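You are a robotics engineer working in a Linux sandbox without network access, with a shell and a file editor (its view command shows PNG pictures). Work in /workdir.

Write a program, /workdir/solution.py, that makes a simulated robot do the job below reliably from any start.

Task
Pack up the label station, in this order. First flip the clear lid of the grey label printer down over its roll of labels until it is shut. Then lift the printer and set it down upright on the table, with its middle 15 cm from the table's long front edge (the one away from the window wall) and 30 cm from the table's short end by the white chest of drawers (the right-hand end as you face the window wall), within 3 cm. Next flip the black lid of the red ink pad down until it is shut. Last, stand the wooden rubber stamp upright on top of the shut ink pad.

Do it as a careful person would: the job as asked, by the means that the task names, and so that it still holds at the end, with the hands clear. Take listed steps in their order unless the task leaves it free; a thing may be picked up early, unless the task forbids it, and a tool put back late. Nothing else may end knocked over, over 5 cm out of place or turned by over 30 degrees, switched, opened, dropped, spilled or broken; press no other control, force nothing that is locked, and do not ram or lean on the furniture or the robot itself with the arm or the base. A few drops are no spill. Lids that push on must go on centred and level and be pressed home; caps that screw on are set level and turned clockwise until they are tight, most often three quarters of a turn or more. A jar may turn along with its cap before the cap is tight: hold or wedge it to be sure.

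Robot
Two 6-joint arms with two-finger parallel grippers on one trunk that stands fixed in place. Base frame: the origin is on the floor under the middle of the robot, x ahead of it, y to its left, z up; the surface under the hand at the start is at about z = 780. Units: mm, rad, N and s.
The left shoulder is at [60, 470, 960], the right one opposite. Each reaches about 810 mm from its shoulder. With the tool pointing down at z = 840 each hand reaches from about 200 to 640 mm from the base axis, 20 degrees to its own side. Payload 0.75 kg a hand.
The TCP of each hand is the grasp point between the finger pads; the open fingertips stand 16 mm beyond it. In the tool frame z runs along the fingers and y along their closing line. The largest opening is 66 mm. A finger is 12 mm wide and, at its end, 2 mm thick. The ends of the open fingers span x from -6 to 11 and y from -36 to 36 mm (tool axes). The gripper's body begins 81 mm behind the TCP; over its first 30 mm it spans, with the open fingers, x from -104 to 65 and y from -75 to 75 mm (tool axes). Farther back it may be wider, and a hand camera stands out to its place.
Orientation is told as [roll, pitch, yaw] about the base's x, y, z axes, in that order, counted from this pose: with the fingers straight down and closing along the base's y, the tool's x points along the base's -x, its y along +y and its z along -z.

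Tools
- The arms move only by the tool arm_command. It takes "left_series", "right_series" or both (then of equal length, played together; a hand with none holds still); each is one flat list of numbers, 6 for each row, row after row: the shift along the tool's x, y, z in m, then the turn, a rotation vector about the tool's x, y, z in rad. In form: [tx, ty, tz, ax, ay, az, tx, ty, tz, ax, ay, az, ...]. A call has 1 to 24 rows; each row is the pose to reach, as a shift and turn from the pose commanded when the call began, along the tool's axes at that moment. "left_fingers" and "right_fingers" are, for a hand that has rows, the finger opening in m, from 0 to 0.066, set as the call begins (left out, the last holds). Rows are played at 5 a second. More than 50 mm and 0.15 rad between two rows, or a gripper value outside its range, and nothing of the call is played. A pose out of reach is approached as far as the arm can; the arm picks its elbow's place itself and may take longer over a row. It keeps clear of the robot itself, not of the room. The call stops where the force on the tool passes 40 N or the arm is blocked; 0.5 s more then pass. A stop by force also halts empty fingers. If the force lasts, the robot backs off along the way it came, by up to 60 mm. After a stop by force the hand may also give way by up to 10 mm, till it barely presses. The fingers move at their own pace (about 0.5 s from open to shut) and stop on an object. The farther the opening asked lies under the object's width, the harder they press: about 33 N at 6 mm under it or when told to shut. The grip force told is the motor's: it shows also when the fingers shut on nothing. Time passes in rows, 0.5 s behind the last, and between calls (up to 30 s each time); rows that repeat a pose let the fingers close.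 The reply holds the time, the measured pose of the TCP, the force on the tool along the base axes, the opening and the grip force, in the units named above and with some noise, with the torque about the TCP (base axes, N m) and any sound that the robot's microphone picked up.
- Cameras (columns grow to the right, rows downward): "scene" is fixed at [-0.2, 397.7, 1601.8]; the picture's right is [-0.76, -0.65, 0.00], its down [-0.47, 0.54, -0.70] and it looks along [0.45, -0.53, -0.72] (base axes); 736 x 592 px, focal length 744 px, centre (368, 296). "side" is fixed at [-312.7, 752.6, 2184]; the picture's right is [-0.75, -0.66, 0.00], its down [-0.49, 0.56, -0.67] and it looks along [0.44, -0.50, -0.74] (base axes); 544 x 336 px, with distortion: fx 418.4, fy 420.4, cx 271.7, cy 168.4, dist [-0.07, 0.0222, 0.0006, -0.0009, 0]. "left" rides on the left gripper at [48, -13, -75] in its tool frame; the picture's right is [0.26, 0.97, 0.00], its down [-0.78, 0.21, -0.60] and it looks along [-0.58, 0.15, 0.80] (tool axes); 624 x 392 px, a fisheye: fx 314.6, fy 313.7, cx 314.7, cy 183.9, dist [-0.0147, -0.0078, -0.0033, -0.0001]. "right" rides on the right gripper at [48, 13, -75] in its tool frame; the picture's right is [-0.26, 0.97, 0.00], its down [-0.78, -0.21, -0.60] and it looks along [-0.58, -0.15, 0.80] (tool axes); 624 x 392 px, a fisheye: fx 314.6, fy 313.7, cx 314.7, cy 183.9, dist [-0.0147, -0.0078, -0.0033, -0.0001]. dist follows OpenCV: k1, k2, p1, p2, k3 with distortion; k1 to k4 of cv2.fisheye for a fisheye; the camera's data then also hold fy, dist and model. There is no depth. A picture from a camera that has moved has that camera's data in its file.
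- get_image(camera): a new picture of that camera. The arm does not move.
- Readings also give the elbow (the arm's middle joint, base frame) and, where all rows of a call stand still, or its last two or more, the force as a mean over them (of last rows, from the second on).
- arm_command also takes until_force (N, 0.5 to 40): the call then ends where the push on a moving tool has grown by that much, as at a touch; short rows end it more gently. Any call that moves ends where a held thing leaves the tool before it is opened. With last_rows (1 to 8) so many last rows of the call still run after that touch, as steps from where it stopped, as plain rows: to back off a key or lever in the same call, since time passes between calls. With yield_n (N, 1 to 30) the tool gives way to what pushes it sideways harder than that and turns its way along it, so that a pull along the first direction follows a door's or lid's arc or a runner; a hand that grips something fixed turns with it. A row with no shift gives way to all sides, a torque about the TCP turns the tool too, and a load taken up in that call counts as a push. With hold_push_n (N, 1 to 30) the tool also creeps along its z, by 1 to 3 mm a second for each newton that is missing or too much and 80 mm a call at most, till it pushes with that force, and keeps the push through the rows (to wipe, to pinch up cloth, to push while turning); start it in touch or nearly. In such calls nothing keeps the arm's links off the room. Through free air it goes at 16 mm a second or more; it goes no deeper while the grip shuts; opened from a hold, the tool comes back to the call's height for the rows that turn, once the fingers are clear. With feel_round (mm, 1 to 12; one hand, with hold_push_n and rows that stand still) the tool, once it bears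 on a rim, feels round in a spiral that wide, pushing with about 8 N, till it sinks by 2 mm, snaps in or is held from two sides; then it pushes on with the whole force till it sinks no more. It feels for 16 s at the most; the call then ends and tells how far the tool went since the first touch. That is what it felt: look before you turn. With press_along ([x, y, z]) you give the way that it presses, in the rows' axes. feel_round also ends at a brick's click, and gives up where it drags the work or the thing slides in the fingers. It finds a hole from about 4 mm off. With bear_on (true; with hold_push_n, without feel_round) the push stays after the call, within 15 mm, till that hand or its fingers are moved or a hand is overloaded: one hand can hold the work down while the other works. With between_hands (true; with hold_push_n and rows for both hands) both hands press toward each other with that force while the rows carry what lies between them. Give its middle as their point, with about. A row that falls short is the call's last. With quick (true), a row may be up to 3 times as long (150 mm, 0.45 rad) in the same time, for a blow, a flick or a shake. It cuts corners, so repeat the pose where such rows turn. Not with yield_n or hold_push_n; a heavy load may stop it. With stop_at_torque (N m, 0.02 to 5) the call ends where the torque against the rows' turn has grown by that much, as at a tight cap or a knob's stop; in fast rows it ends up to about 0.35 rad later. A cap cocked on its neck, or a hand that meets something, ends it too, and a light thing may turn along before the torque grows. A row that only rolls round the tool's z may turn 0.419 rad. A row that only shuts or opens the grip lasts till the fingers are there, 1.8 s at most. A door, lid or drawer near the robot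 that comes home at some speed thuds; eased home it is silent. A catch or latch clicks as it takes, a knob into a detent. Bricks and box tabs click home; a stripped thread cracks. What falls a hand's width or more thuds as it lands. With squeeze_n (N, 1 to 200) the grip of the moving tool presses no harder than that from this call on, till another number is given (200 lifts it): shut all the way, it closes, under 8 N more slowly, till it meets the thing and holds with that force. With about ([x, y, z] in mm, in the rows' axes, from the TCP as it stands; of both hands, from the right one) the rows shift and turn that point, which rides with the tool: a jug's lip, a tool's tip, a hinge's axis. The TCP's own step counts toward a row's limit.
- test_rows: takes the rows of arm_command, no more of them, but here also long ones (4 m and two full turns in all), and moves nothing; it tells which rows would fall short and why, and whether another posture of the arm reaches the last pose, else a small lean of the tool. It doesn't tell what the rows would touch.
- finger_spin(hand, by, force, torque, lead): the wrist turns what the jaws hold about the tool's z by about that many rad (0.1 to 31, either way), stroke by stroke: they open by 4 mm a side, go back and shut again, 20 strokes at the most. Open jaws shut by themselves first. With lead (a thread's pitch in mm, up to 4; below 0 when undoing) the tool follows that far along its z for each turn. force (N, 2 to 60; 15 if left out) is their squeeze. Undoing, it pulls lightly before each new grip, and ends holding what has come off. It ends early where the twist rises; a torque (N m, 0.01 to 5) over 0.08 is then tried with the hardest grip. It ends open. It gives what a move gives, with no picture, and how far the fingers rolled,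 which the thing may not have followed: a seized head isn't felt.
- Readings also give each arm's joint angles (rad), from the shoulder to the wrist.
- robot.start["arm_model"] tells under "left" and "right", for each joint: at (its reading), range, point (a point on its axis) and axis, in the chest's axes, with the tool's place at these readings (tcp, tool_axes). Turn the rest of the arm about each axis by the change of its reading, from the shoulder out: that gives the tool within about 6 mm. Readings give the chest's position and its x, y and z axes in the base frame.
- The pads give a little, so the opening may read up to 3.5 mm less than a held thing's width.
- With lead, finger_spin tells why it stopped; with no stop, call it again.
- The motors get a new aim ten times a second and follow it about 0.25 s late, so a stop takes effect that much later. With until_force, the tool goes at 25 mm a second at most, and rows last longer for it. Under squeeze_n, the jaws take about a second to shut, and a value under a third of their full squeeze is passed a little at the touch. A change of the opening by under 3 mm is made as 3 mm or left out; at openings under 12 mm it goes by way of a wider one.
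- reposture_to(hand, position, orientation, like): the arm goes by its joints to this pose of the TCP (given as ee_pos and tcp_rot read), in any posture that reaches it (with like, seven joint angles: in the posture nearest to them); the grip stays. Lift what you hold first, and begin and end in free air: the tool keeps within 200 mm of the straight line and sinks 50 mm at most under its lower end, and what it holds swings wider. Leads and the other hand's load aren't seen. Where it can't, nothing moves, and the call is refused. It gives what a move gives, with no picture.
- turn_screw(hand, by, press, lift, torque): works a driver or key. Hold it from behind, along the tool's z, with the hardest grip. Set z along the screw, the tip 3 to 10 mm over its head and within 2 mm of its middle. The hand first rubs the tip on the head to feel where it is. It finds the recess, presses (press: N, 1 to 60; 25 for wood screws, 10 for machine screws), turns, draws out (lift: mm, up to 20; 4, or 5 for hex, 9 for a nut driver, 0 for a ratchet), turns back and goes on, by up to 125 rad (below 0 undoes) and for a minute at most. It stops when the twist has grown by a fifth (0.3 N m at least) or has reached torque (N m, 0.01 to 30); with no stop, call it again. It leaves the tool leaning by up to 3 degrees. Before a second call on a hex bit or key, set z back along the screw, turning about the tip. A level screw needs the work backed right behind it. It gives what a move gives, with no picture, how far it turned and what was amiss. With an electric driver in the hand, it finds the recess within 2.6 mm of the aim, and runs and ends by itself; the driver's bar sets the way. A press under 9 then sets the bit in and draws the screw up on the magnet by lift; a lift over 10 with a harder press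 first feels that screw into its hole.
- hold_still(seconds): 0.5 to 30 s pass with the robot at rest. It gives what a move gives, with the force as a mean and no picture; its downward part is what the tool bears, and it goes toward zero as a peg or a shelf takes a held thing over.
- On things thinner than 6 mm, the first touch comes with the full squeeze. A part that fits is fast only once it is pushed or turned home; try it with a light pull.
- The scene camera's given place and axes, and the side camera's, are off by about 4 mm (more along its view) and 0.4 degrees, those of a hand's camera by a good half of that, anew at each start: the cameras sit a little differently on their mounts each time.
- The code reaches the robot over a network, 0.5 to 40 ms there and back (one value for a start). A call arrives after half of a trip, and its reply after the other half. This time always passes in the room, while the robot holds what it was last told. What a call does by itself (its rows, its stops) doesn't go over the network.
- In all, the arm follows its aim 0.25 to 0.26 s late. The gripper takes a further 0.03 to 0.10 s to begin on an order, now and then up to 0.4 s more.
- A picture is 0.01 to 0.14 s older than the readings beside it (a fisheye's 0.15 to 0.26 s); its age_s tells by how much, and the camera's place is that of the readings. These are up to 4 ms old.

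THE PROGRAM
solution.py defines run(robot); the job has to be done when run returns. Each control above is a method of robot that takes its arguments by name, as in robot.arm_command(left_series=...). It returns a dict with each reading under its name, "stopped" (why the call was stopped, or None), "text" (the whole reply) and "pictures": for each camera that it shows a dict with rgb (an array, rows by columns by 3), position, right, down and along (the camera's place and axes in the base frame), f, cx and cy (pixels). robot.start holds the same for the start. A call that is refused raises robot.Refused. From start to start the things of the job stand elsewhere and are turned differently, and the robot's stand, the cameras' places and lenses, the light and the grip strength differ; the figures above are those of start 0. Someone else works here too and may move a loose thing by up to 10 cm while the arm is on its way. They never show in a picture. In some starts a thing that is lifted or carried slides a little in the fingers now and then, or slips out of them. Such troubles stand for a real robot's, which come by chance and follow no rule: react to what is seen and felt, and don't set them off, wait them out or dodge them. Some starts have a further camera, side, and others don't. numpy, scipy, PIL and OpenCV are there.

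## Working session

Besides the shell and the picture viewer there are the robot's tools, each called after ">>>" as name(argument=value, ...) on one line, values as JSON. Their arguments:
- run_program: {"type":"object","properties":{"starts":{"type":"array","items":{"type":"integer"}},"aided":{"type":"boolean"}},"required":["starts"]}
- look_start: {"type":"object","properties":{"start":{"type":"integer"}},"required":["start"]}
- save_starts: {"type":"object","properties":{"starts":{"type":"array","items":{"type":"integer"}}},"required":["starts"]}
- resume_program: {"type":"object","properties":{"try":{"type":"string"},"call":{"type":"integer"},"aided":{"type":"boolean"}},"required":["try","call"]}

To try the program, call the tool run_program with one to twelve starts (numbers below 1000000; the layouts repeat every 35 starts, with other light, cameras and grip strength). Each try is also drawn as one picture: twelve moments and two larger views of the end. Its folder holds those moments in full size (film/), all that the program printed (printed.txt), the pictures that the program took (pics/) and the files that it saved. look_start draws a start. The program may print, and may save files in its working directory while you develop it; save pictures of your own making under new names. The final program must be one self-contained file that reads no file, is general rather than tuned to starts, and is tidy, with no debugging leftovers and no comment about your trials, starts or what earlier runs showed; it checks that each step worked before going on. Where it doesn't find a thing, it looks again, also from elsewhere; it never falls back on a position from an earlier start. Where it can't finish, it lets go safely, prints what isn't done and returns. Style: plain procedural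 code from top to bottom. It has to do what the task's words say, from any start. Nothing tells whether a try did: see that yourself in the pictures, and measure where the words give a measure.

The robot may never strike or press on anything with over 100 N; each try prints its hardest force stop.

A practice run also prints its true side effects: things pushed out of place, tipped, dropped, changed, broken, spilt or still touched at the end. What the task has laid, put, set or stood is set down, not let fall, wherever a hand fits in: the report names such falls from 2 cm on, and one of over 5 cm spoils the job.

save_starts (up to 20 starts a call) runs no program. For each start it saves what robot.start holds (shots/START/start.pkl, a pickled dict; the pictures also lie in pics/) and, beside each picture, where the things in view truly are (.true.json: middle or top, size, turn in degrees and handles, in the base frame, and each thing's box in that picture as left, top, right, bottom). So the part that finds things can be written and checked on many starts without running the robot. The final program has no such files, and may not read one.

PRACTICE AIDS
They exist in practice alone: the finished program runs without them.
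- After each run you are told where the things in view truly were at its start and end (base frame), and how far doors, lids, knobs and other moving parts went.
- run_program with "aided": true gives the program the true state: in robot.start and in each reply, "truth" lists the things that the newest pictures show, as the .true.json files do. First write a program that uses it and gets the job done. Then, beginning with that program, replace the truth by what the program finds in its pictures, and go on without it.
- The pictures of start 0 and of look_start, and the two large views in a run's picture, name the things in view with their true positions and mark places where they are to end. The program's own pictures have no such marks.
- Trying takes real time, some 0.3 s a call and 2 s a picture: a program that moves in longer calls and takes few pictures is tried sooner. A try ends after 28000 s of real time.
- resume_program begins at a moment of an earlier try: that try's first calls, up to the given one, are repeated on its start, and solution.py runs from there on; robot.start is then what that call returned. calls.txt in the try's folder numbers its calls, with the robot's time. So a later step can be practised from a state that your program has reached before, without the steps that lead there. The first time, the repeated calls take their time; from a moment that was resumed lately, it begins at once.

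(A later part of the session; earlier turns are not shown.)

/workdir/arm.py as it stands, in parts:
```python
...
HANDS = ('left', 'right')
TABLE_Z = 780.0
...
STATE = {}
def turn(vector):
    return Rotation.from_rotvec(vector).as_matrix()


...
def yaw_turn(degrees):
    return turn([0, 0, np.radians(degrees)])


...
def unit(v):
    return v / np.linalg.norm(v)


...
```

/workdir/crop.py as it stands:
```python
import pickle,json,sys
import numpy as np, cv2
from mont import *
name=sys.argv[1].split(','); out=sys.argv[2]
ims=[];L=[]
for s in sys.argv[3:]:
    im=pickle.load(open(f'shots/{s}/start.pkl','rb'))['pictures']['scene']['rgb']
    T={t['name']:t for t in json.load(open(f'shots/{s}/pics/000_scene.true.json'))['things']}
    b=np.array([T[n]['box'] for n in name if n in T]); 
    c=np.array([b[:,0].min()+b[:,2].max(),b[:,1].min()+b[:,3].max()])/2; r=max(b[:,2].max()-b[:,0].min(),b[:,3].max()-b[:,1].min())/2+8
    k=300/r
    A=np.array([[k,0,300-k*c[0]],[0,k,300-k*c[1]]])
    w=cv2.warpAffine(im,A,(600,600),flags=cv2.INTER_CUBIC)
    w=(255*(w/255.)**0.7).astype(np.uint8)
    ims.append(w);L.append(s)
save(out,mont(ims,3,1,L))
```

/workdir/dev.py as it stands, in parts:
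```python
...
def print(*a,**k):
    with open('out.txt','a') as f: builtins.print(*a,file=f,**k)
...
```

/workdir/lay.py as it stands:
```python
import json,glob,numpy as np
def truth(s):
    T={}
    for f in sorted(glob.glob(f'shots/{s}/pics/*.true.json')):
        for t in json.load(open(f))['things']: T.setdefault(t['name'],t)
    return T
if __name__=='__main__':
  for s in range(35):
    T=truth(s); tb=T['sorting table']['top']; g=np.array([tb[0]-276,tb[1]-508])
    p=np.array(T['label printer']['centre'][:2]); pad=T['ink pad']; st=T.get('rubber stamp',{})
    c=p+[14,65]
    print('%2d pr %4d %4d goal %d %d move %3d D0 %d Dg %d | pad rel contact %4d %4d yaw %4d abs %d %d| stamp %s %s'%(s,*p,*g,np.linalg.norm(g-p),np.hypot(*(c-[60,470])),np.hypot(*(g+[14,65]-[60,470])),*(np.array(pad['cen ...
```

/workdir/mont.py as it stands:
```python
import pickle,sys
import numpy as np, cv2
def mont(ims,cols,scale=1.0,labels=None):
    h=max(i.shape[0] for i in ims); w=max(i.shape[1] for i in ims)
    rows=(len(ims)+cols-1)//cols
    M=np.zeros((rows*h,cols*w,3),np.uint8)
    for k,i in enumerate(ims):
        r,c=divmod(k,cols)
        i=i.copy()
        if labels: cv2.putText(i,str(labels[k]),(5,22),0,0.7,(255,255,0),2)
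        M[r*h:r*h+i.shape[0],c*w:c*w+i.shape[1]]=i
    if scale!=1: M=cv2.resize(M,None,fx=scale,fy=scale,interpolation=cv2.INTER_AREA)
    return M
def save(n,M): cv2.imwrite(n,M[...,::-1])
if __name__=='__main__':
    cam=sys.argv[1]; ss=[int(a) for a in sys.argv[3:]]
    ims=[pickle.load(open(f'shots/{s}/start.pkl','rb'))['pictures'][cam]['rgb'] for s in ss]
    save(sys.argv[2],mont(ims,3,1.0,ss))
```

View /workdir/v/a.png

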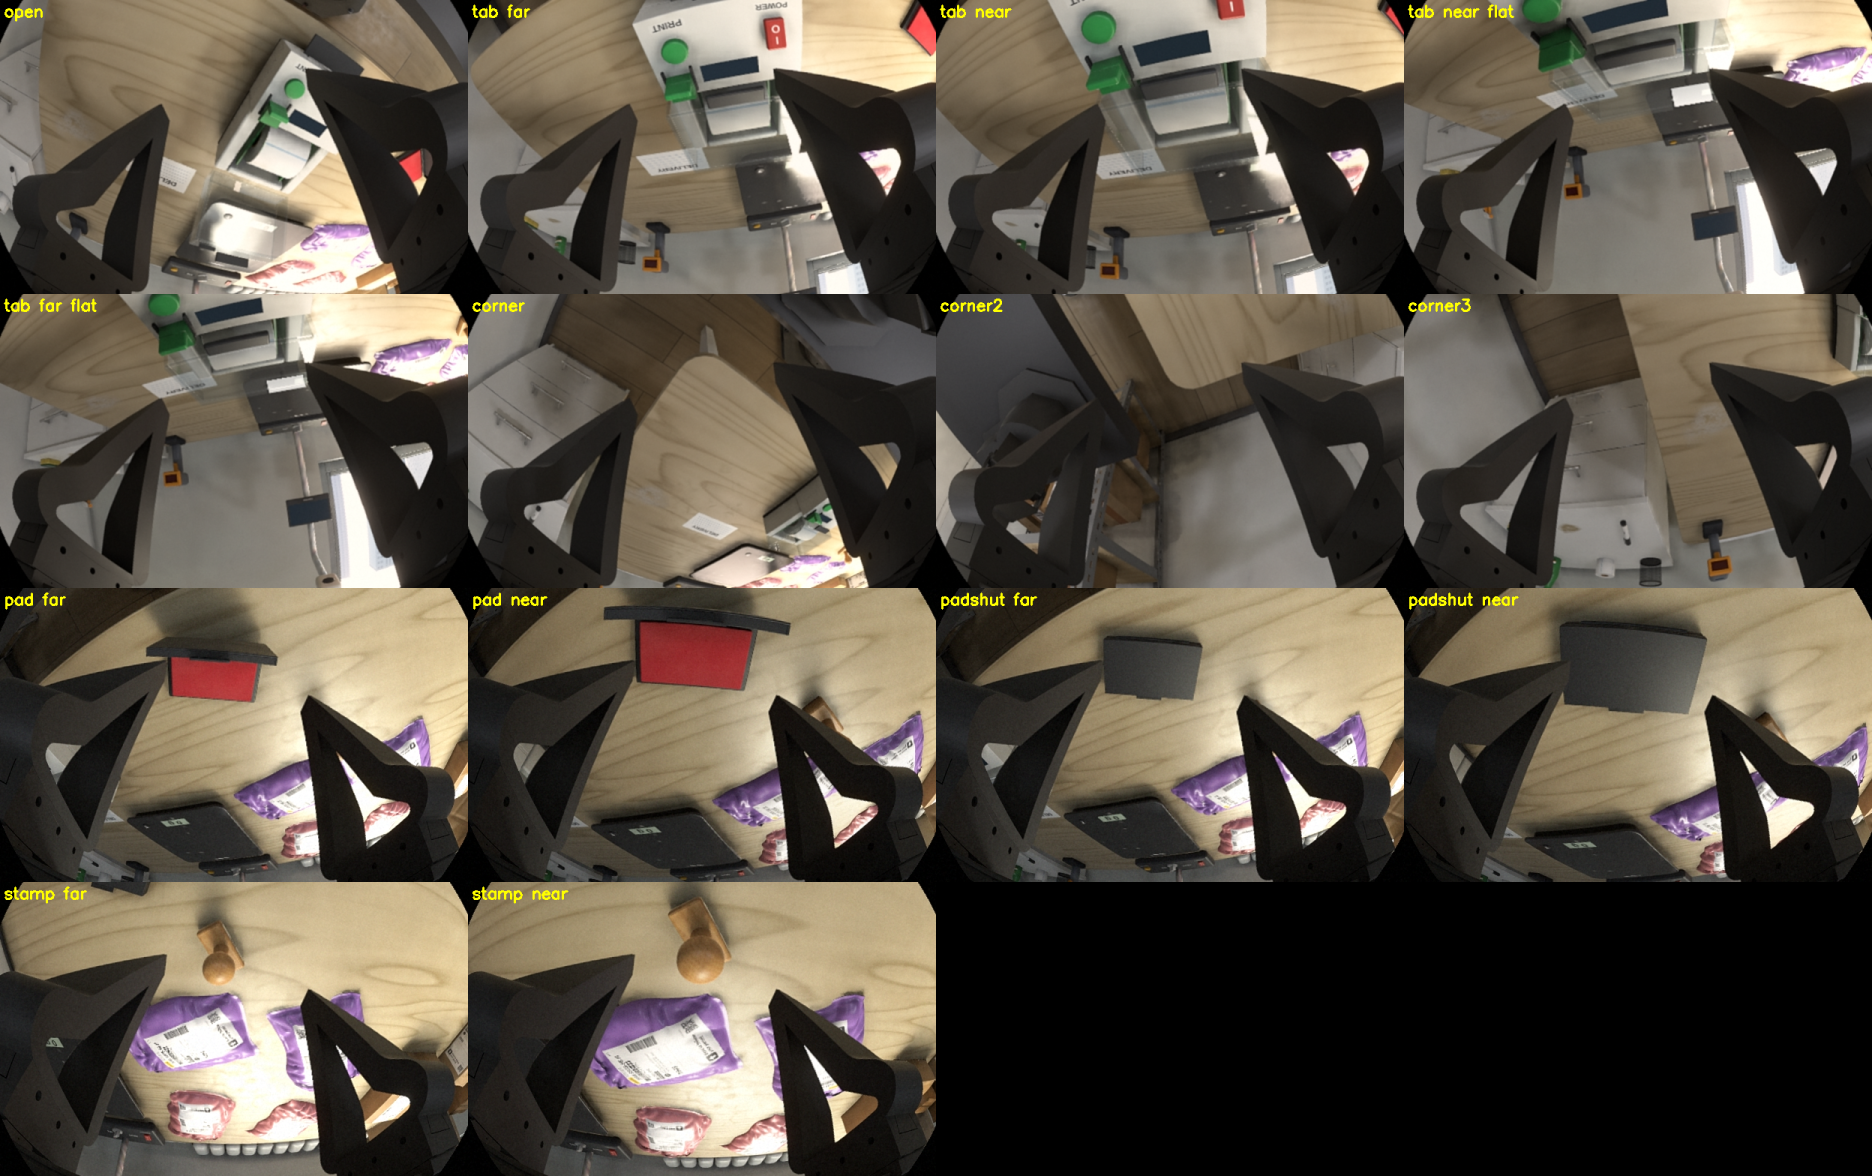

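```bash
cd /workdir; python3 - <<'P'
import pickle,numpy as np,cv2
from mont import *
ims=[]
for s,tag,box in ((12,'tab far',(200,0,480,220)),(1,'tab far',(200,0,480,220)),(16,'open',(230,10,510,230)),(31,'tab far',(200,0,480,220)),(12,'stamp near',(200,0,400,160)),(1,'stamp near',(200,0,400,160))):
    L={l['tag']:l for l in pickle.load(open(f'runs/031_start{s}/log.pkl','rb')) if l['hand'] in('left','right')}
    i=L[tag]['pic']['rgb'][box[1]:box[3],box[0]:box[2]]
    ims.append(cv2.resize(i,(630,495),interpolation=cv2.INTER_CUBIC))
save('v/a.png',mont(ims,3))
import collections
for s in range(40):
    P=pickle.load(open(f'shots/{s}/start.pkl','rb'))['pictures']
    if s<12: print(s,[(c,p['rgb'].shape[:2],round(p['f']),p.get('model'),np.round(p['position']).tolist()) for c,p in P.items() if c in('scene','side')])
from lay import *
print(collections.Counter((truth(s)['sorting table']['yaw'],truth(s)['label printer']['yaw']) for s in range(40)))
P
python3 crop.py 'rubber stamp' v/b.png 4 7 23 39 18 22
```

```text
0 [('scene', (592, 736), 744, None, [-0.0, 398.0, 1602.0]), ('side', (336, 544), 418, 'radial', [-313.0, 753.0, 2184.0])]
1 [('scene', (592, 736), 580, None, [1124.0, -397.0, 1533.0]), ('side', (336, 544), 418, 'radial', [1232.0, 347.0, 1733.0])]
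2 [('scene', (592, 736), 813, None, [346.0, -841.0, 1721.0]), ('side', (336, 544), 418, 'radial', [286.0, 1267.0, 2097.0])]
3 [('scene', (592, 736), 635, None, [189.0, -898.0, 1640.0]), ('side', (336, 544), 418, 'radial', [-318.0, 306.0, 1640.0])]
4 [('scene', (592, 736), 806, None, [992.0, -28.0, 1545.0]), ('side', (336, 544), 327, 'radial', [388.0, 601.0, 1545.0])]
5 [('scene', (592, 736), 710, None, [-361.0, 223.0, 1599.0]), ('side', (336, 544), 284, 'radial', [186.0, -739.0, 1742.0])]
6 [('scene', (592, 736), 722, None, [132.0, 573.0, 1512.0]), ('side', (336, 544), 418, 'radial', [-75.0, 1173.0, 1911.0])]
7 [('scene', (592, 736), 775, None, [-165.0, -379.0, 1528.0]), ('side', (336, 544), 418, 'radial', [1160.0, 348.0, 1754.0])]
8 [('scene', (592, 736), 813, None, [1273.0, 474.0, 1696.0]), ('side', (336, 544), 336, 'radial', [493.0, 606.0, 1510.0])]
9 [('scene', (592, 736), 813, None, [258.0, -765.0, 1808.0]), ('side', (336, 544), 248, 'radial', [328.0, 441.0, 1800.0])]
10 [('scene', (592, 736), 813, None, [364.0, -940.0, 1626.0]), ('side', (336, 544), 418, 'radial', [397.0, 881.0, 1888.0])]
11 [('scene', (592, 736), 696, None, [-376.0, 321.0, 1500.0]), ('side', (336, 544), 405, 'radial', [979.0, 210.0, 1500.0])]
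Counter({(-90.0, -90.0): 40})
```

View /workdir/v/a.png

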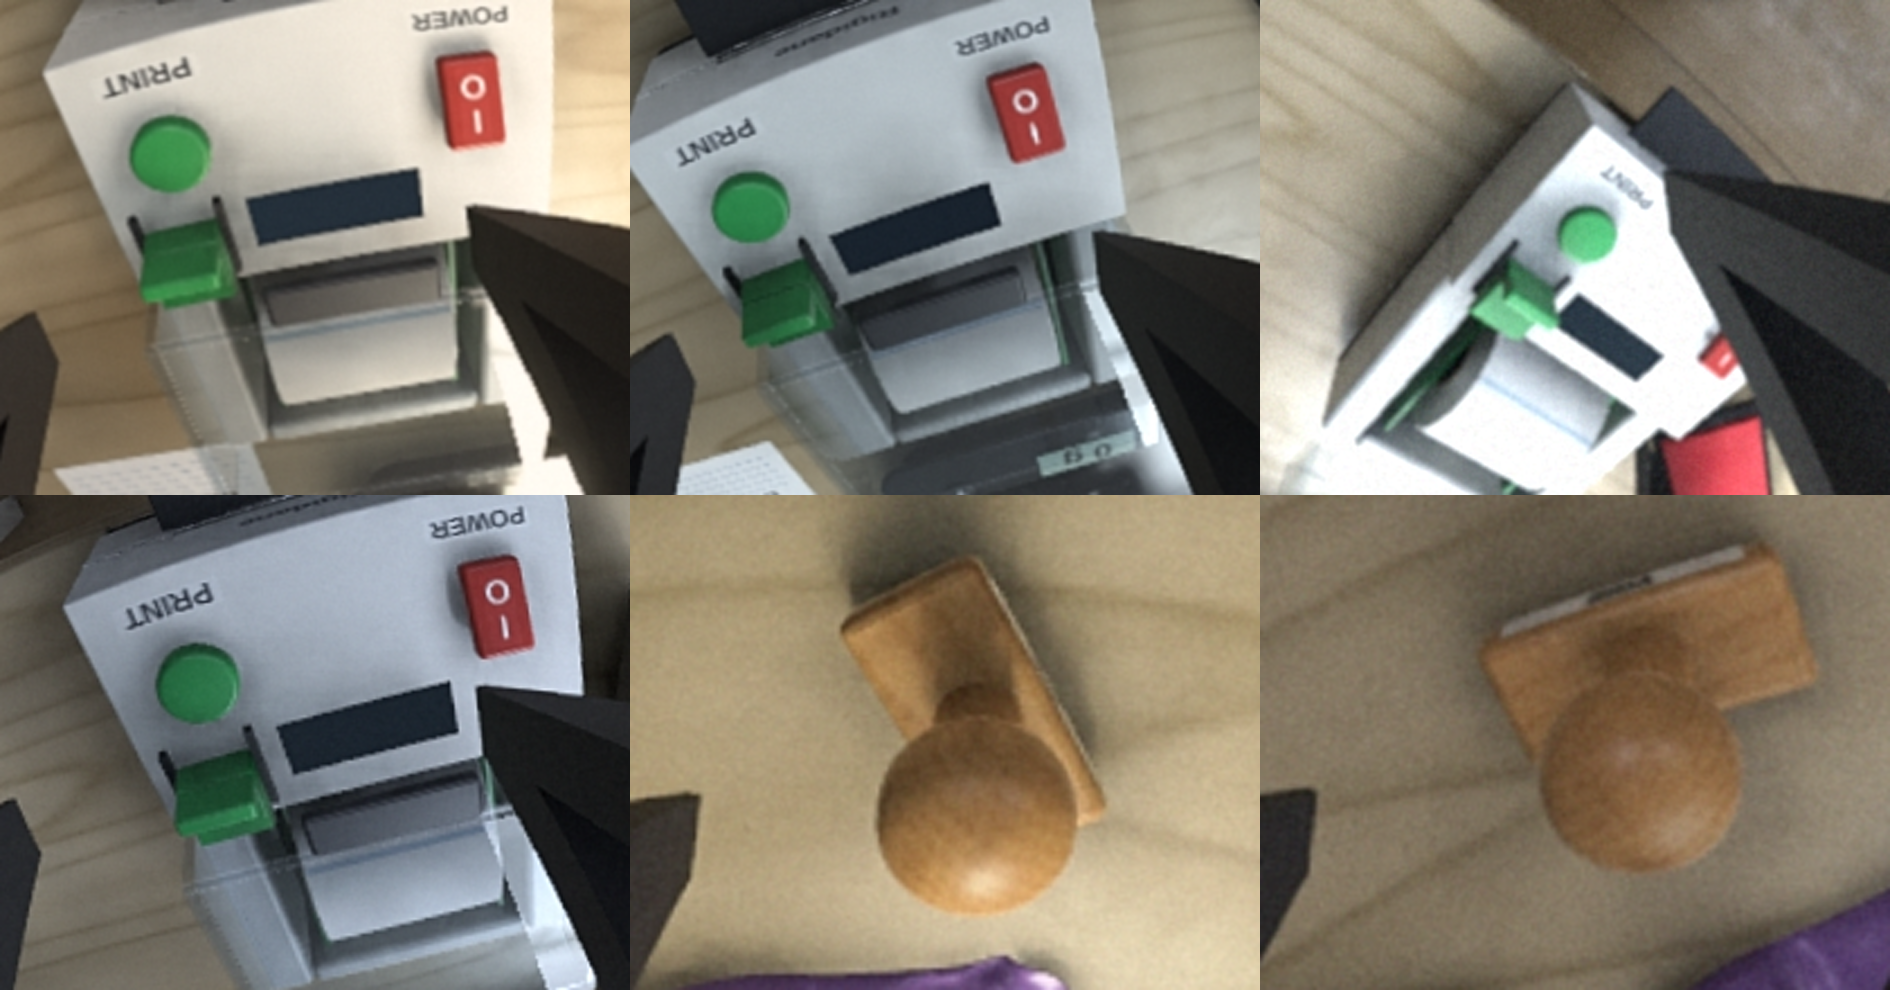

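View /workdir/v/b.png

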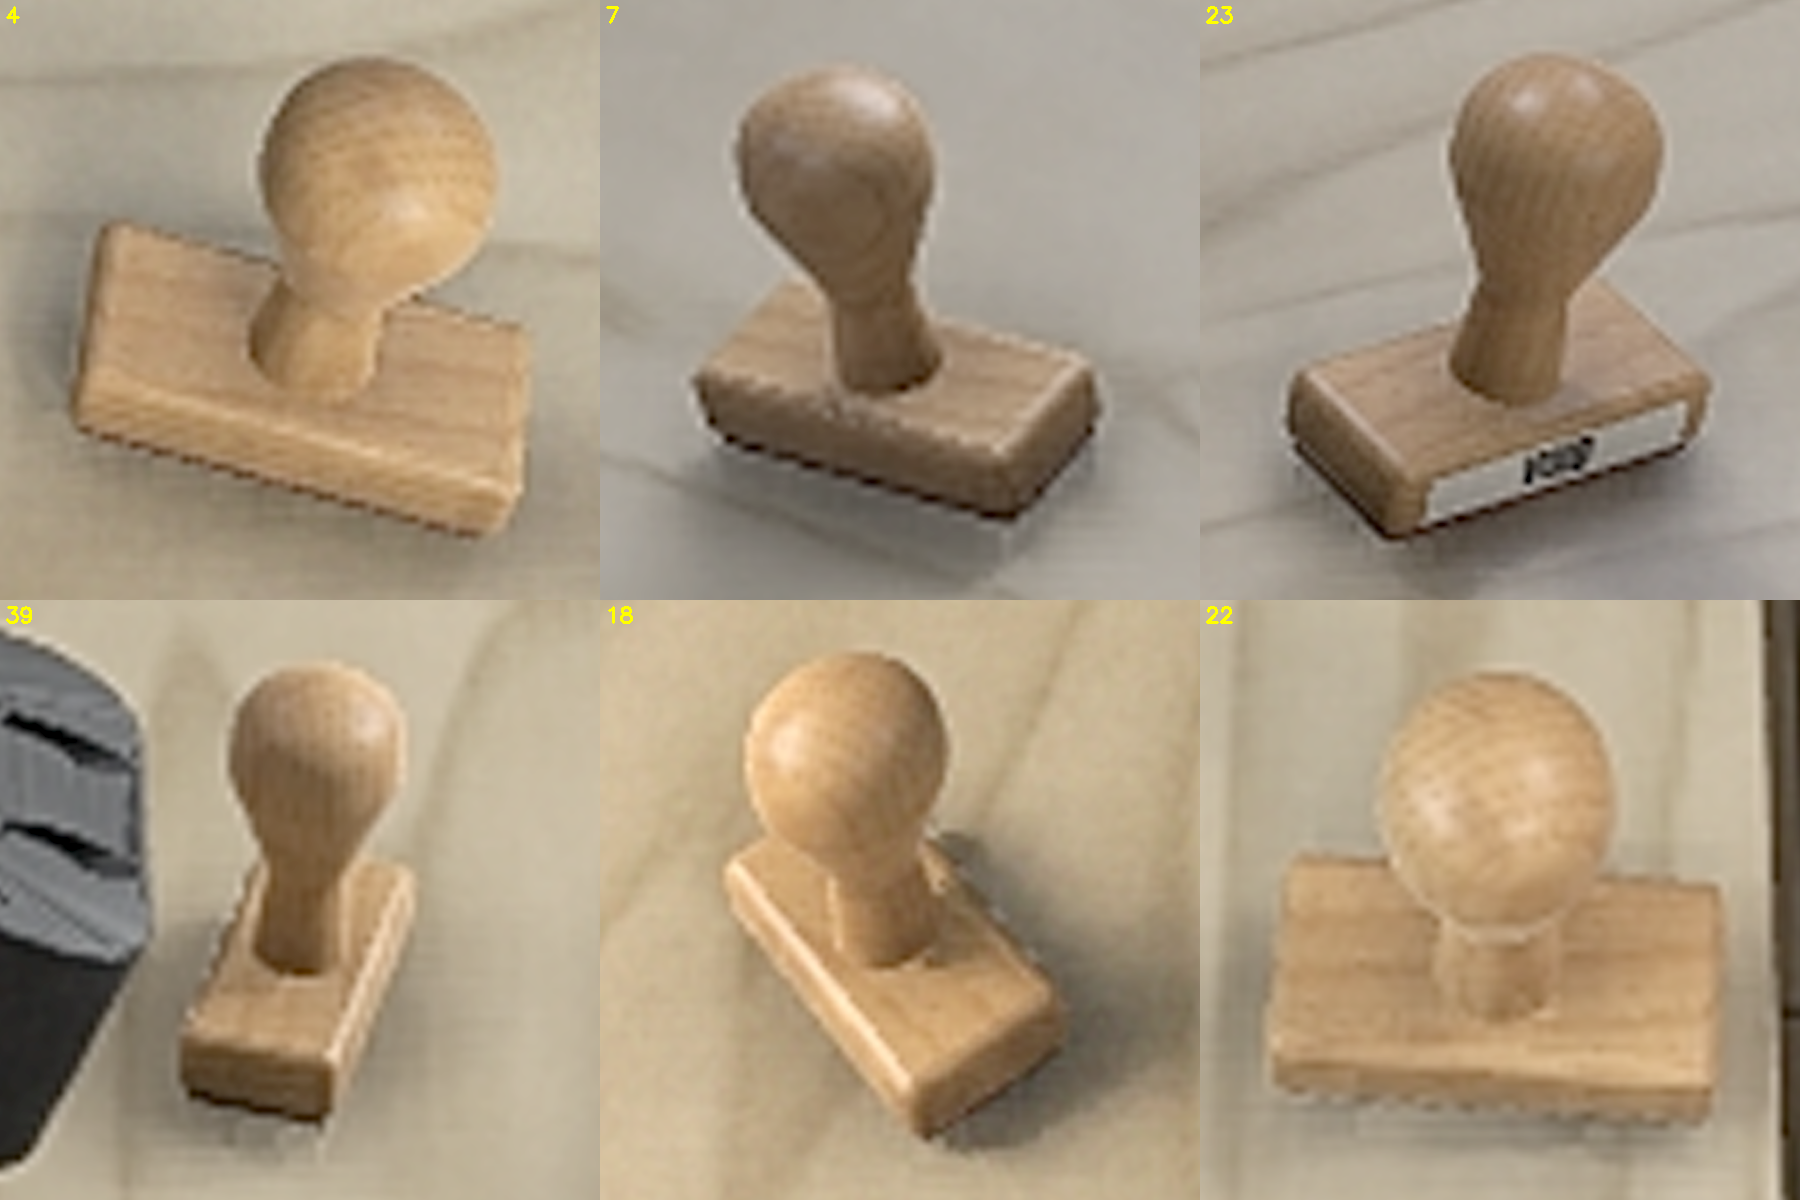

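```bash
cd /workdir; cat > see.py <<'P'


# ---------------------------------------------------------------- seeing

PATCH = 160


def box(x, y, z):
    return np.array([[a, b, c] for a in x for b in y for c in z], float)


def rings(middle, *radii_and_heights):
    return np.array([[middle[0] + r * np.cos(a), middle[1] + r * np.sin(a), z]
                     for r, z in radii_and_heights for a in np.arange(16) * np.pi / 8])


def pad_parts(lid_angle):
    lid = (box((-55, 55), (-37, 37), (11, 17)) - PAD_HINGE) @ turn([-np.radians(lid_angle), 0, 0]).T + PAD_HINGE
    return [('black', box((-55, 55), (-35.5, 35.5), (0, 11))), ('red', box((-50, 50), (-31, 31), (12,))), ('black', lid)]


# Each thing is a list of convex coloured parts in its own frame, whose origin is on the table.
PAD_HINGE = np.array([0.0, 37.0, 8.0])
PRINTER = [('dark', box((-24, -10), (-24, 24), (76,))),
           ('green', rings((-48, -40), (11, 76), (11, 80))),
           ('red', box((-62, -36), (32, 48), (76, 82))),
           ('green', box((-24, -2), (-56, -34), (76, 88))),
           ('green', box((-24, -18), (-56, -34), (76, 100)))]
STAMP = [('orange', box((-31, 31), (-16, 16), (3, 18))),
         ('orange', rings((0, 0), (9, 18), (7, 40))),
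         ('orange', rings((0, 0), (7, 38), (15, 55), (16, 62), (14, 70), (8, 76), (1, 78)))]


def pixels(picture, points):
    """Where points of the base frame show in a picture."""
    d = (points - picture['position']) @ np.array([picture['right'], picture['down'], picture['along']]).T
    flat = d[..., :2] / np.maximum(d[..., 2:], 1e-3)
    r = np.linalg.norm(flat, axis=-1, keepdims=True) + 1e-9
    k = picture.get('dist')
    if picture.get('model') == 'fisheye':
        a = np.arctan(r)
        flat = flat * a / r * np.polyval(np.r_[k[::-1], 1], a * a)
    elif k is not None:
        flat = flat * np.polyval([k[4], k[1], k[0], 1], np.minimum(r * r, 2))
    return flat * [picture['f'], picture.get('fy', picture['f'])] + [picture['cx'], picture['cy']]


def sample(layer, where):
    where = np.clip(where, -10, 2000).astype(np.float32)
    return cv2.remap(layer, where[..., 0], where[..., 1], cv2.INTER_LINEAR)


def plane(xs, ys, z):
    return np.stack(np.broadcast_arrays(xs[:, None], ys[None, :], z), axis=-1)


def unhidden(picture, camera):
    """Ones where the picture is not covered by the robot's own arms or fingers."""
    mask = np.ones(picture['rgb'].shape[:2], np.float32)
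    if camera in HANDS:
        mask[:] = np.hypot(*(np.indices(mask.shape) - np.array([picture['cy'], picture['cx']])[:, None, None])) < 315
        for outline in FINGER_OUTLINES:
            outline = np.array(outline)
            cv2.fillPoly(mask, [outline if camera == 'right' else outline * [-1, 1] + [629, 0]], 0)
    return mask


FINGER_OUTLINES = ([(218, 130), (238, 165), (208, 392), (0, 392), (0, 235), (90, 215)],
                   [(400, 82), (510, 100), (624, 120), (624, 392), (495, 392), (402, 125)])


def ramp(value, middle, width):
    return np.clip((value - middle) / width, -1, 1)


def read_colours(picture, camera):
    """Adds maps from -1 to 1 of how much each pixel has each colour, judged against the table's wood."""
    R, G, B = np.log(cv2.GaussianBlur(picture['rgb'].astype(np.float32), (0, 0), 0.7) + 6).transpose(2, 0, 1)
    tone = np.stack([R - G, G - B, (R + G + B) / 3], axis=-1)
    free = unhidden(picture, camera)
    table = pixels(picture, plane(np.arange(300, 620, 4.), np.arange(-520, 520, 4.), TABLE_Z))
    spots = sample(tone, table)[sample(free, table) > 0.99]
    spots = spots[(np.abs(spots[:, 0] - 0.1) < 0.2) & (np.abs(spots[:, 1] - 0.3) < 0.3)]
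    if len(spots) < 50:
        return None
    usual = np.median(spots[spots[:, 1] >= np.percentile(spots[:, 1], 30)], axis=0)
    wood = free * (np.abs(tone - usual) < [0.12, 0.22, 1.2]).all(axis=-1)
    wide = lambda layer: cv2.blur(cv2.blur(layer, (61, 61)), (61, 61))
    near = (wide(tone * wood[..., None]) + 0.02 * usual) / (wide(wood)[..., None] + 0.02)
    a, b, light = (tone - near).transpose(2, 0, 1)
    red, neutral = ramp(a, 0.5, 0.15), ramp(-b, 0.5 * near[..., 1] * 0.8, 0.08)
    colours = {
        'red': red,
        'green': ramp(G - np.maximum(R, B), 0.15, 0.1),
        'orange': np.minimum(np.minimum(ramp(a, 0.11, 0.05), -ramp(a, 0.5, 0.1)), ramp(b, -0.03, 0.06)),
        'dark': np.minimum(ramp(-light, 0.55, 0.25), -red),
        'black': np.minimum(ramp(-light - 2.5 * np.maximum(b, -0.3), 0.95, 0.3), -ramp(a, 0.3, 0.15))}
    return dict(picture, camera=camera, free=free, tone=tone, colours={c: (m * free).astype(np.float32) for c, m in colours.items()})


def close_up(picture, middle, reach):
    """The colour maps around a point, resampled as a plain pinhole camera would show them."""
    along = middle - picture['position']
    right = unit(np.cross(picture['down'], along))
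    axes = np.array([right, unit(np.cross(along, right)), unit(along)])
    f = PATCH / 2 * np.linalg.norm(along) / reach
    grid = (np.arange(PATCH) - PATCH / 2) / f
    where = pixels(picture, picture['position'] + plane(grid, grid, 1.0).swapaxes(0, 1) @ axes)
    layers = np.stack([np.zeros((PATCH, PATCH))] + [sample(m, where) for m in picture['colours'].values()], axis=-1)
    return dict(position=picture['position'], axes=axes, f=f, layers=layers.astype(np.float32).ravel(), where=where,
                labels={c: k for k, c in enumerate(picture['colours'], 1)}, first=np.arange(PATCH ** 2) * layers.shape[-1])


def draw(patch, parts, frame):
    labels = np.zeros((PATCH, PATCH), np.uint8)
    to_camera, origin = patch['axes'] @ frame[1], patch['axes'] @ (frame[0] - patch['position'])
    for colour, corners in parts:
        d = corners @ to_camera.T + origin
        flat = (d[:, :2] / np.maximum(d[:, 2:], 10) * patch['f'] + PATCH / 2) * 16
        cv2.fillConvexPoly(labels, cv2.convexHull(flat.astype(np.int32)), patch['labels'][colour], shift=4)
    return labels.ravel()


def match(patch, parts, frame):
    return float(patch['layers'][patch['first'] + draw(patch, parts, frame)].sum())


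def climb(score, start, steps, rounds=14, seed=0):
    """Search around start for the highest score, with a cloud of trials that shrinks onto the best."""
    rng = np.random.default_rng(seed)
    mean, spread = np.array(start, float), np.diag(np.array(steps, float) ** 2)
    for _ in range(rounds):
        trials = rng.multivariate_normal(mean, spread, 8 * len(mean) + 6)
        best = trials[np.argsort([-score(t) for t in trials])[:len(mean) + 2]]
        spread = 0.55 * spread + 0.45 * (best - mean).T @ (best - mean) / len(best) * 0.8
        mean = best.mean(axis=0)
    return mean, score(mean)
P
cat > vt.py <<'P'
import pickle,glob,json,time
exec(open('dbg.py').read()); exec(open('arm.py').read()); exec(open('see.py').read())
from mont import *
from lay import truth as tr0
STATE.update(model=pickle.load(open('shots/0/start.pkl','rb'))['arm_model'],chest=np.array([0,0,960.]))
def logs(pat='031_*'):
    for d in sorted(glob.glob('runs/'+pat)):
        for l in pickle.load(open(d+'/log.pkl','rb')):
            l['start']=int(d.split('start')[1]); yield l
def colour_view(p):
    c=p['colours']; o=np.full(p['rgb'].shape,128.)
    for k,col in (('dark',(0,0,160)),('black',(0,0,0)),('orange',(255,160,0)),('green',(0,255,0)),('red',(255,0,0))):
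        w=np.clip(c[k],0,1)[...,None]; o=o*(1-w)+w*np.array(col)
    o[p['free']<0.5]=p['rgb'][p['free']<0.5]*2.0+60
    return np.clip(o,0,255).astype(np.uint8)
P
python3 - <<'P'
exec(open('vt.py').read())
ims=[]
for l in logs():
    if l['tag'] in('tab far','pad far','padshut near','stamp far') and l['hand'] in HANDS:
        t=time.time(); p=read_colours(l['pic'],l['hand']); dt=time.time()-t
        ims.append(colour_view(p))
print(dt)
save('v/a.png',mont(ims,4,0.7))
P
```

```text
0.02523636817932129
```

View /workdir/v/a.png

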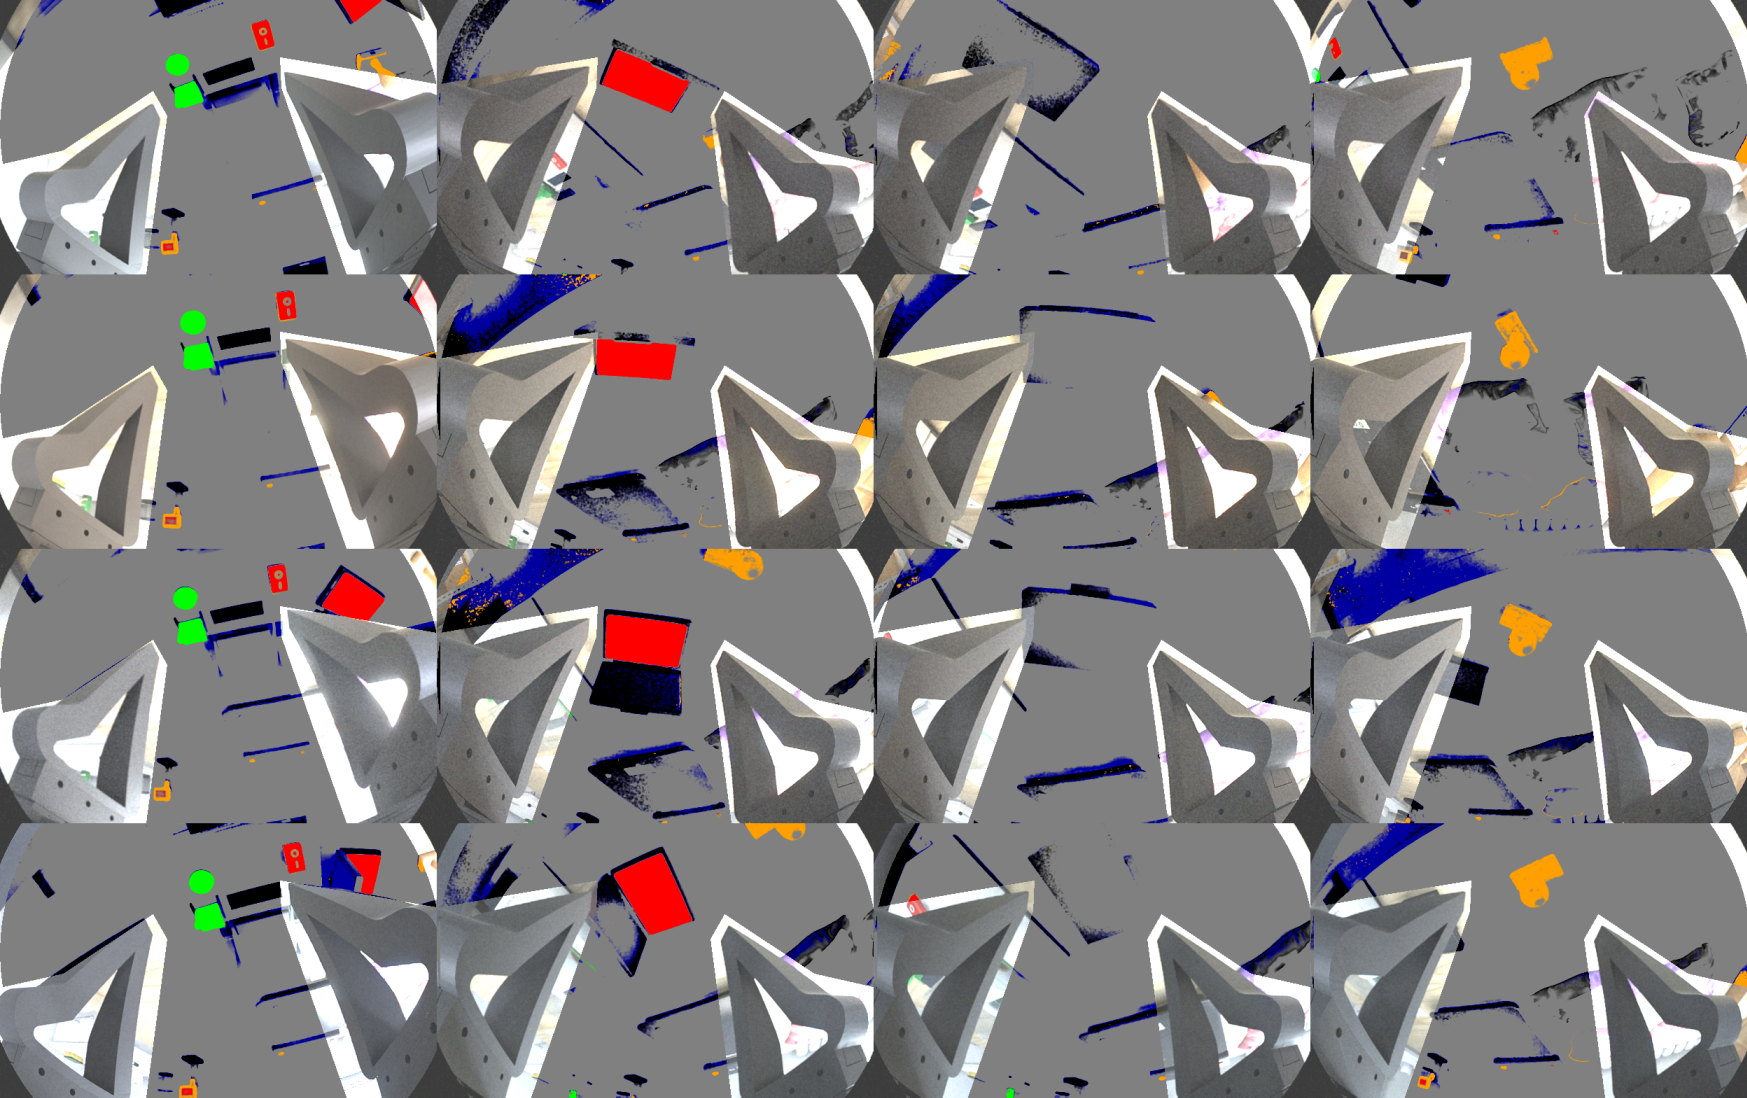

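```bash
cd /workdir; python3 - <<'P'
exec(open('vt.py').read())
np.set_printoptions(precision=2)
def fr(t,d=0): return np.array([*t['centre'][:2],780.]),yaw_turn(t['yaw']+d)
def med(p,pts): 
    s=sample(p['tone'],pixels(p,pts)[None])[0]; return np.median(s,0)
g=lambda x,y,z: plane(np.linspace(*x,9),np.linspace(*y,9),z).reshape(-1,3)
for l in logs():
    if l['tag'] in('padshut near','end'):
        p=read_colours(l['pic'],l['hand']); o,R=fr(l['truth']['ink pad'])
        ring=np.array([[95*np.cos(a),85*np.sin(a),0] for a in np.arange(0,6.28,0.1)])
        print(l['start'],l['hand'],'lid',med(p,g((-35,35),(-20,20),16)@R.T+o),'table',med(p,ring@R.T+o))
for s in range(40):
    P=pickle.load(open(f'shots/{s}/start.pkl','rb'))['pictures']; T=tr0(s)
    p=read_colours(P['scene'],'scene'); o,R=fr(T['ink pad'])
    ring=np.array([[115*np.cos(a),115*np.sin(a),0] for a in np.arange(0,6.28,0.1)])
    lid=(g((-35,35),(-25,15),14)-PAD_HINGE)@turn([-np.radians(100),0,0]).T+PAD_HINGE
    o2,_=fr(T['rubber stamp'])
    a,b=med(p,lid@R.T+o),med(p,ring@R.T+o)
    print(s,'table',b,'lid-t',a-b,'stamp-t',med(p,g((-7,7),(-7,7),62)+o2)-med(p,ring*0.6+o2))
P
```

```text
1 left lid [-0.   -0.05  3.65] table [0.09 0.17 4.11]
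1 scene lid [-0.03 -0.04  3.86] table [0.01 0.05 4.76]
1 side lid [ 0.   -0.06  3.95] table [0.08 0.13 4.71]
12 left lid [0.01 0.06 4.22] table [0.09 0.21 4.84]
12 scene lid [0.02 0.08 4.38] table [0.1  0.24 4.96]
12 side lid [0.03 0.03 4.04] table [0.15 0.3  4.87]
16 left lid [-0.04 -0.05  4.22] table [0.05 0.15 5.  ]
16 scene lid [-0.08 -0.1   3.85] table [0.04 0.13 4.85]
16 side lid [-0.03 -0.09  3.72] table [0.08 0.17 4.8 ]
31 left lid [-0.1  -0.1   3.74] table [0.   0.09 4.64]
31 scene lid [-0.2  -0.14  3.82] table [-0.07  0.09  4.75]
31 side lid [-0.11 -0.12  3.55] table [0.02 0.08 4.17]
0 table [0.08 0.16 4.55] lid-t [ 0.13 -0.21 -1.11] stamp-t [0.21 0.3  0.41]
1 table [0.07 0.12 4.76] lid-t [ 0.07 -0.13 -1.6 ] stamp-t [ 0.21  0.29 -0.63]
2 table [0.15 0.21 4.65] lid-t [ 0.09 -0.19 -1.4 ] stamp-t [ 0.18  0.16 -0.29]
3 table [0.09 0.1  4.56] lid-t [ 0.12 -0.26 -1.61] stamp-t [ 0.22  0.27 -0.67]
4 table [0.07 0.14 5.01] lid-t [ 0.03 -0.13 -1.21] stamp-t [ 0.2   0.26 -0.16]
5 table [0.04 0.06 4.61] lid-t [ 0.01 -0.01 -0.48] stamp-t [ 0.22  0.25 -0.23]
6 table [0.07 0.13 4.56] lid-t [ 0.04 -0.21 -1.2 ] stamp-t [ 0.18  0.19 -0.18]
7 table [0.01 0.   5.02] lid-t [ 0.04  0.05 -1.22] stamp-t [ 0.2   0.22 -0.62]
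8 table [0.1  0.14 4.78] lid-t [-0.01 -0.01 -0.97] stamp-t [ 0.17  0.22 -0.14]
9 table [0.08 0.16 4.67] lid-t [ 0.25 -0.15 -1.79] stamp-t [ 0.17  0.18 -0.36]
10 table [0.04 0.14 4.78] lid-t [-0.01 -0.02 -1.73] stamp-t [ 0.2   0.24 -0.56]
11 table [0.09 0.04 4.35] lid-t [ 0.14 -0.   -1.08] stamp-t [ 0.17  0.16 -0.28]
12 table [0.09 0.22 4.89] lid-t [-0.02 -0.11 -1.56] stamp-t [ 0.21  0.24 -0.56]
13 table [0.05 0.11 4.75] lid-t [ 0.02  0.04 -1.74] stamp-t [ 0.18  0.25 -0.37]
14 table [0.1  0.21 4.55] lid-t [-0.02 -0.08 -1.04] stamp-t [ 0.17  0.17 -0.24]
15 table [0.12 0.2  4.55] lid-t [ 0.18 -0.06 -1.56] stamp-t [ 0.19  0.24 -0.6 ]
16 table [0.03 0.13 4.89] lid-t [-0.07 -0.18 -0.77] stamp-t [ 0.16  0.13 -0.61]
17 table [0.05 0.12 4.76] lid-t [ 0.15 -0.2  -1.78] stamp-t [ 0.11  0.08 -0.04]
18 table [0.15 0.28 4.78] lid-t [ 0.05 -0.17 -1.38] stamp-t [ 0.18  0.2  -0.27]
19 table [0.07 0.17 4.67] lid-t [ 0.05 -0.16 -1.18] stamp-t [ 0.22  0.24 -0.7 ]
20 table [0.12 0.2  4.82] lid-t [-0.04 -0.09 -0.63] stamp-t [ 0.18  0.18 -0.16]
21 table [0.18 0.28 4.75] lid-t [-0.03 -0.09 -1.16] stamp-t [-0.   -0.   -0.04]
22 table [0.09 0.2  5.03] lid-t [ 0.02 -0.04 -1.17] stamp-t [0.17 0.2  1.06]
23 table [0.06 0.09 4.85] lid-t [ 0.02  0.   -1.09] stamp-t [ 0.22  0.3  -0.55]
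24 table [0.15 0.27 4.85] lid-t [-0.02 -0.06 -1.48] stamp-t [ 0.22  0.26 -0.75]
25 table [0.05 0.13 4.85] lid-t [ 0.08 -0.09 -1.38] stamp-t [ 0.14  0.12 -0.07]
26 table [0.1  0.24 4.7 ] lid-t [-0.01  0.   -1.76] stamp-t [ 0.17  0.15 -0.33]
27 table [0.12 0.24 4.96] lid-t [ 0.26 -0.05 -1.82] stamp-t [0.04 0.04 0.16]
28 table [0.1  0.11 4.65] lid-t [ 0.06 -0.15 -1.15] stamp-t [ 0.18  0.23 -0.12]
29 table [0.09 0.17 5.  ] lid-t [ 0.01 -0.04 -1.77] stamp-t [0.07 0.05 0.01]
30 table [0.09 0.15 4.83] lid-t [ 0.01 -0.18 -1.04] stamp-t [0.06 0.04 0.03]
31 table [-0.07  0.08  4.86] lid-t [ 0.06 -0.18 -1.22] stamp-t [ 0.18  0.2  -0.26]
32 table [0.04 0.16 5.01] lid-t [ 0.22 -0.12 -1.68] stamp-t [ 0.19  0.26 -0.57]
33 table [0.07 0.19 4.89] lid-t [-0.01 -0.18 -1.01] stamp-t [ 0.18  0.24 -0.12]
34 table [0.03 0.14 4.79] lid-t [-0.03 -0.05 -1.26] stamp-t [ 0.22  0.24 -0.7 ]
35 table [0.13 0.2  4.75] lid-t [-0.01  0.   -1.3 ] stamp-t [ 0.16  0.15 -0.32]
36 table [0.04 0.15 4.55] lid-t [ 0.04 -0.21 -1.28] stamp-t [ 0.19  0.2  -0.65]
37 table [0.11 0.18 4.72] lid-t [-0.04 -0.09 -0.74] stamp-t [0.18 0.2  0.07]
38 table [0.12 0.16 4.59] lid-t [ 0.13 -0.25 -1.49] stamp-t [ 0.2   0.22 -0.57]
39 table [0.08 0.2  5.  ] lid-t [-0.05 -0.19 -0.97] stamp-t [ 0.18  0.17 -0.06]
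```

```bash
cd /workdir; python3 - <<'P'
s=open('see.py').read()
a=s.index('def read_colours'); b=s.index('def close_up')
s=s[:a]+'''def read_colours(picture, camera):
    """Adds maps from -1 to 1 of how much each pixel has each colour, judged against the wood near it."""
    R, G, B = np.log(cv2.GaussianBlur(picture['rgb'].astype(np.float32), (0, 0), 0.7) + 6).transpose(2, 0, 1)
    tone = np.stack([R - G, R - B, (R + G + B) / 3], axis=-1)
    free = unhidden(picture, camera)
    table = pixels(picture, plane(np.arange(300, 620, 4.), np.arange(-520, 520, 4.), TABLE_Z))
    spots = sample(tone, table)[sample(free, table) > 0.99]
    spots = spots[(np.abs(spots[:, 0] - 0.05) < 0.2) & (np.abs(spots[:, 1] - 0.25) < 0.4) & (spots[:, 2] > 3.5)]
    if len(spots) < 50:
        return None
    usual = near = np.median(spots[spots[:, 1] >= np.percentile(spots[:, 1], 30)], axis=0)
    wide = lambda layer: cv2.blur(cv2.blur(layer, (61, 61)), (61, 61))
    for _ in range(2):
        redder, warmer, lighter = (tone - near).transpose(2, 0, 1)
        black = np.clip(-warmer / 0.28, -0.5, 1) - lighter / 0.8 - 1.25
        wood = (free * (black < -0.3) * (np.abs(redder) < 0.11) * (np.abs(warmer + 0.05) < 0.23)).astype(np.float32)
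        near = (wide(tone * wood[..., None]) + 0.02 * usual) / (wide(wood)[..., None] + 0.02)
    redder, warmer, lighter = (tone - near).transpose(2, 0, 1)
    black = np.clip(-warmer / 0.28, -0.5, 1) - lighter / 0.8 - 1.25
    red = ramp(redder, 0.5, 0.15)
    colours = {
        'red': red,
        'green': ramp(G - np.maximum(R, B), 0.15, 0.1),
        'orange': np.minimum.reduce([ramp(redder + warmer, 0.27, 0.12), ramp(warmer - redder, 0, 0.06), -red]),
        'black': np.minimum.reduce([ramp(black, 0, 0.3), ramp(warmer - redder, -0.48, 0.08), -red]),
        'navy': np.minimum.reduce([ramp(black, 0.4, 0.4), -ramp(redder, 0.1, 0.1), -ramp(G - B, 0.15, 0.1)]),
        'wood': 2 * wood - 1}
    return dict(picture, camera=camera, free=free, tone=tone,
                colours={c: (m * free).astype(np.float32) for c, m in colours.items()})


'''+s[b:]
s=s.replace("('dark', box","('navy', box")
s=s.replace("""FINGER_OUTLINES = ([(218, 130), (238, 165), (208, 392), (0, 392), (0, 235), (90, 215)],
                   [(400, 82), (510, 100), (624, 120), (624, 392), (495, 392), (402, 125)])""","""FINGER_OUTLINES = ([(218, 130), (236, 165), (206, 392), (0, 392), (0, 235), (90, 215)],
                   [(402, 84), (500, 98), (624, 132), (624, 392), (505, 392), (404, 125)])""")
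open('see.py','w').write(s)
s=open('vt.py').read().replace("('dark',(0,0,160)),('black',(0,0,0)),","('wood',(200,190,150)),('black',(0,0,0)),('navy',(0,0,110)),")
open('vt.py','w').write(s)
P
python3 - <<'P'
exec(open('vt.py').read())
ims=[]
for l in logs():
    if l['tag'] in('tab far','pad far','padshut near','stamp far') and l['hand'] in HANDS:
        p=read_colours(l['pic'],l['hand'])
        ims.append(colour_view(p))
save('v/a.png',mont(ims,4,0.6))
ims=[]
for s in (0,4,5,7,12,16,18,21,24,27,31,36):
    P=pickle.load(open(f'shots/{s}/start.pkl','rb'))['pictures']
    ims.append(colour_view(read_colours(P['scene'],'scene')))
save('v/b.png',mont(ims,4,0.6))
P
```

```text
(no output)
```

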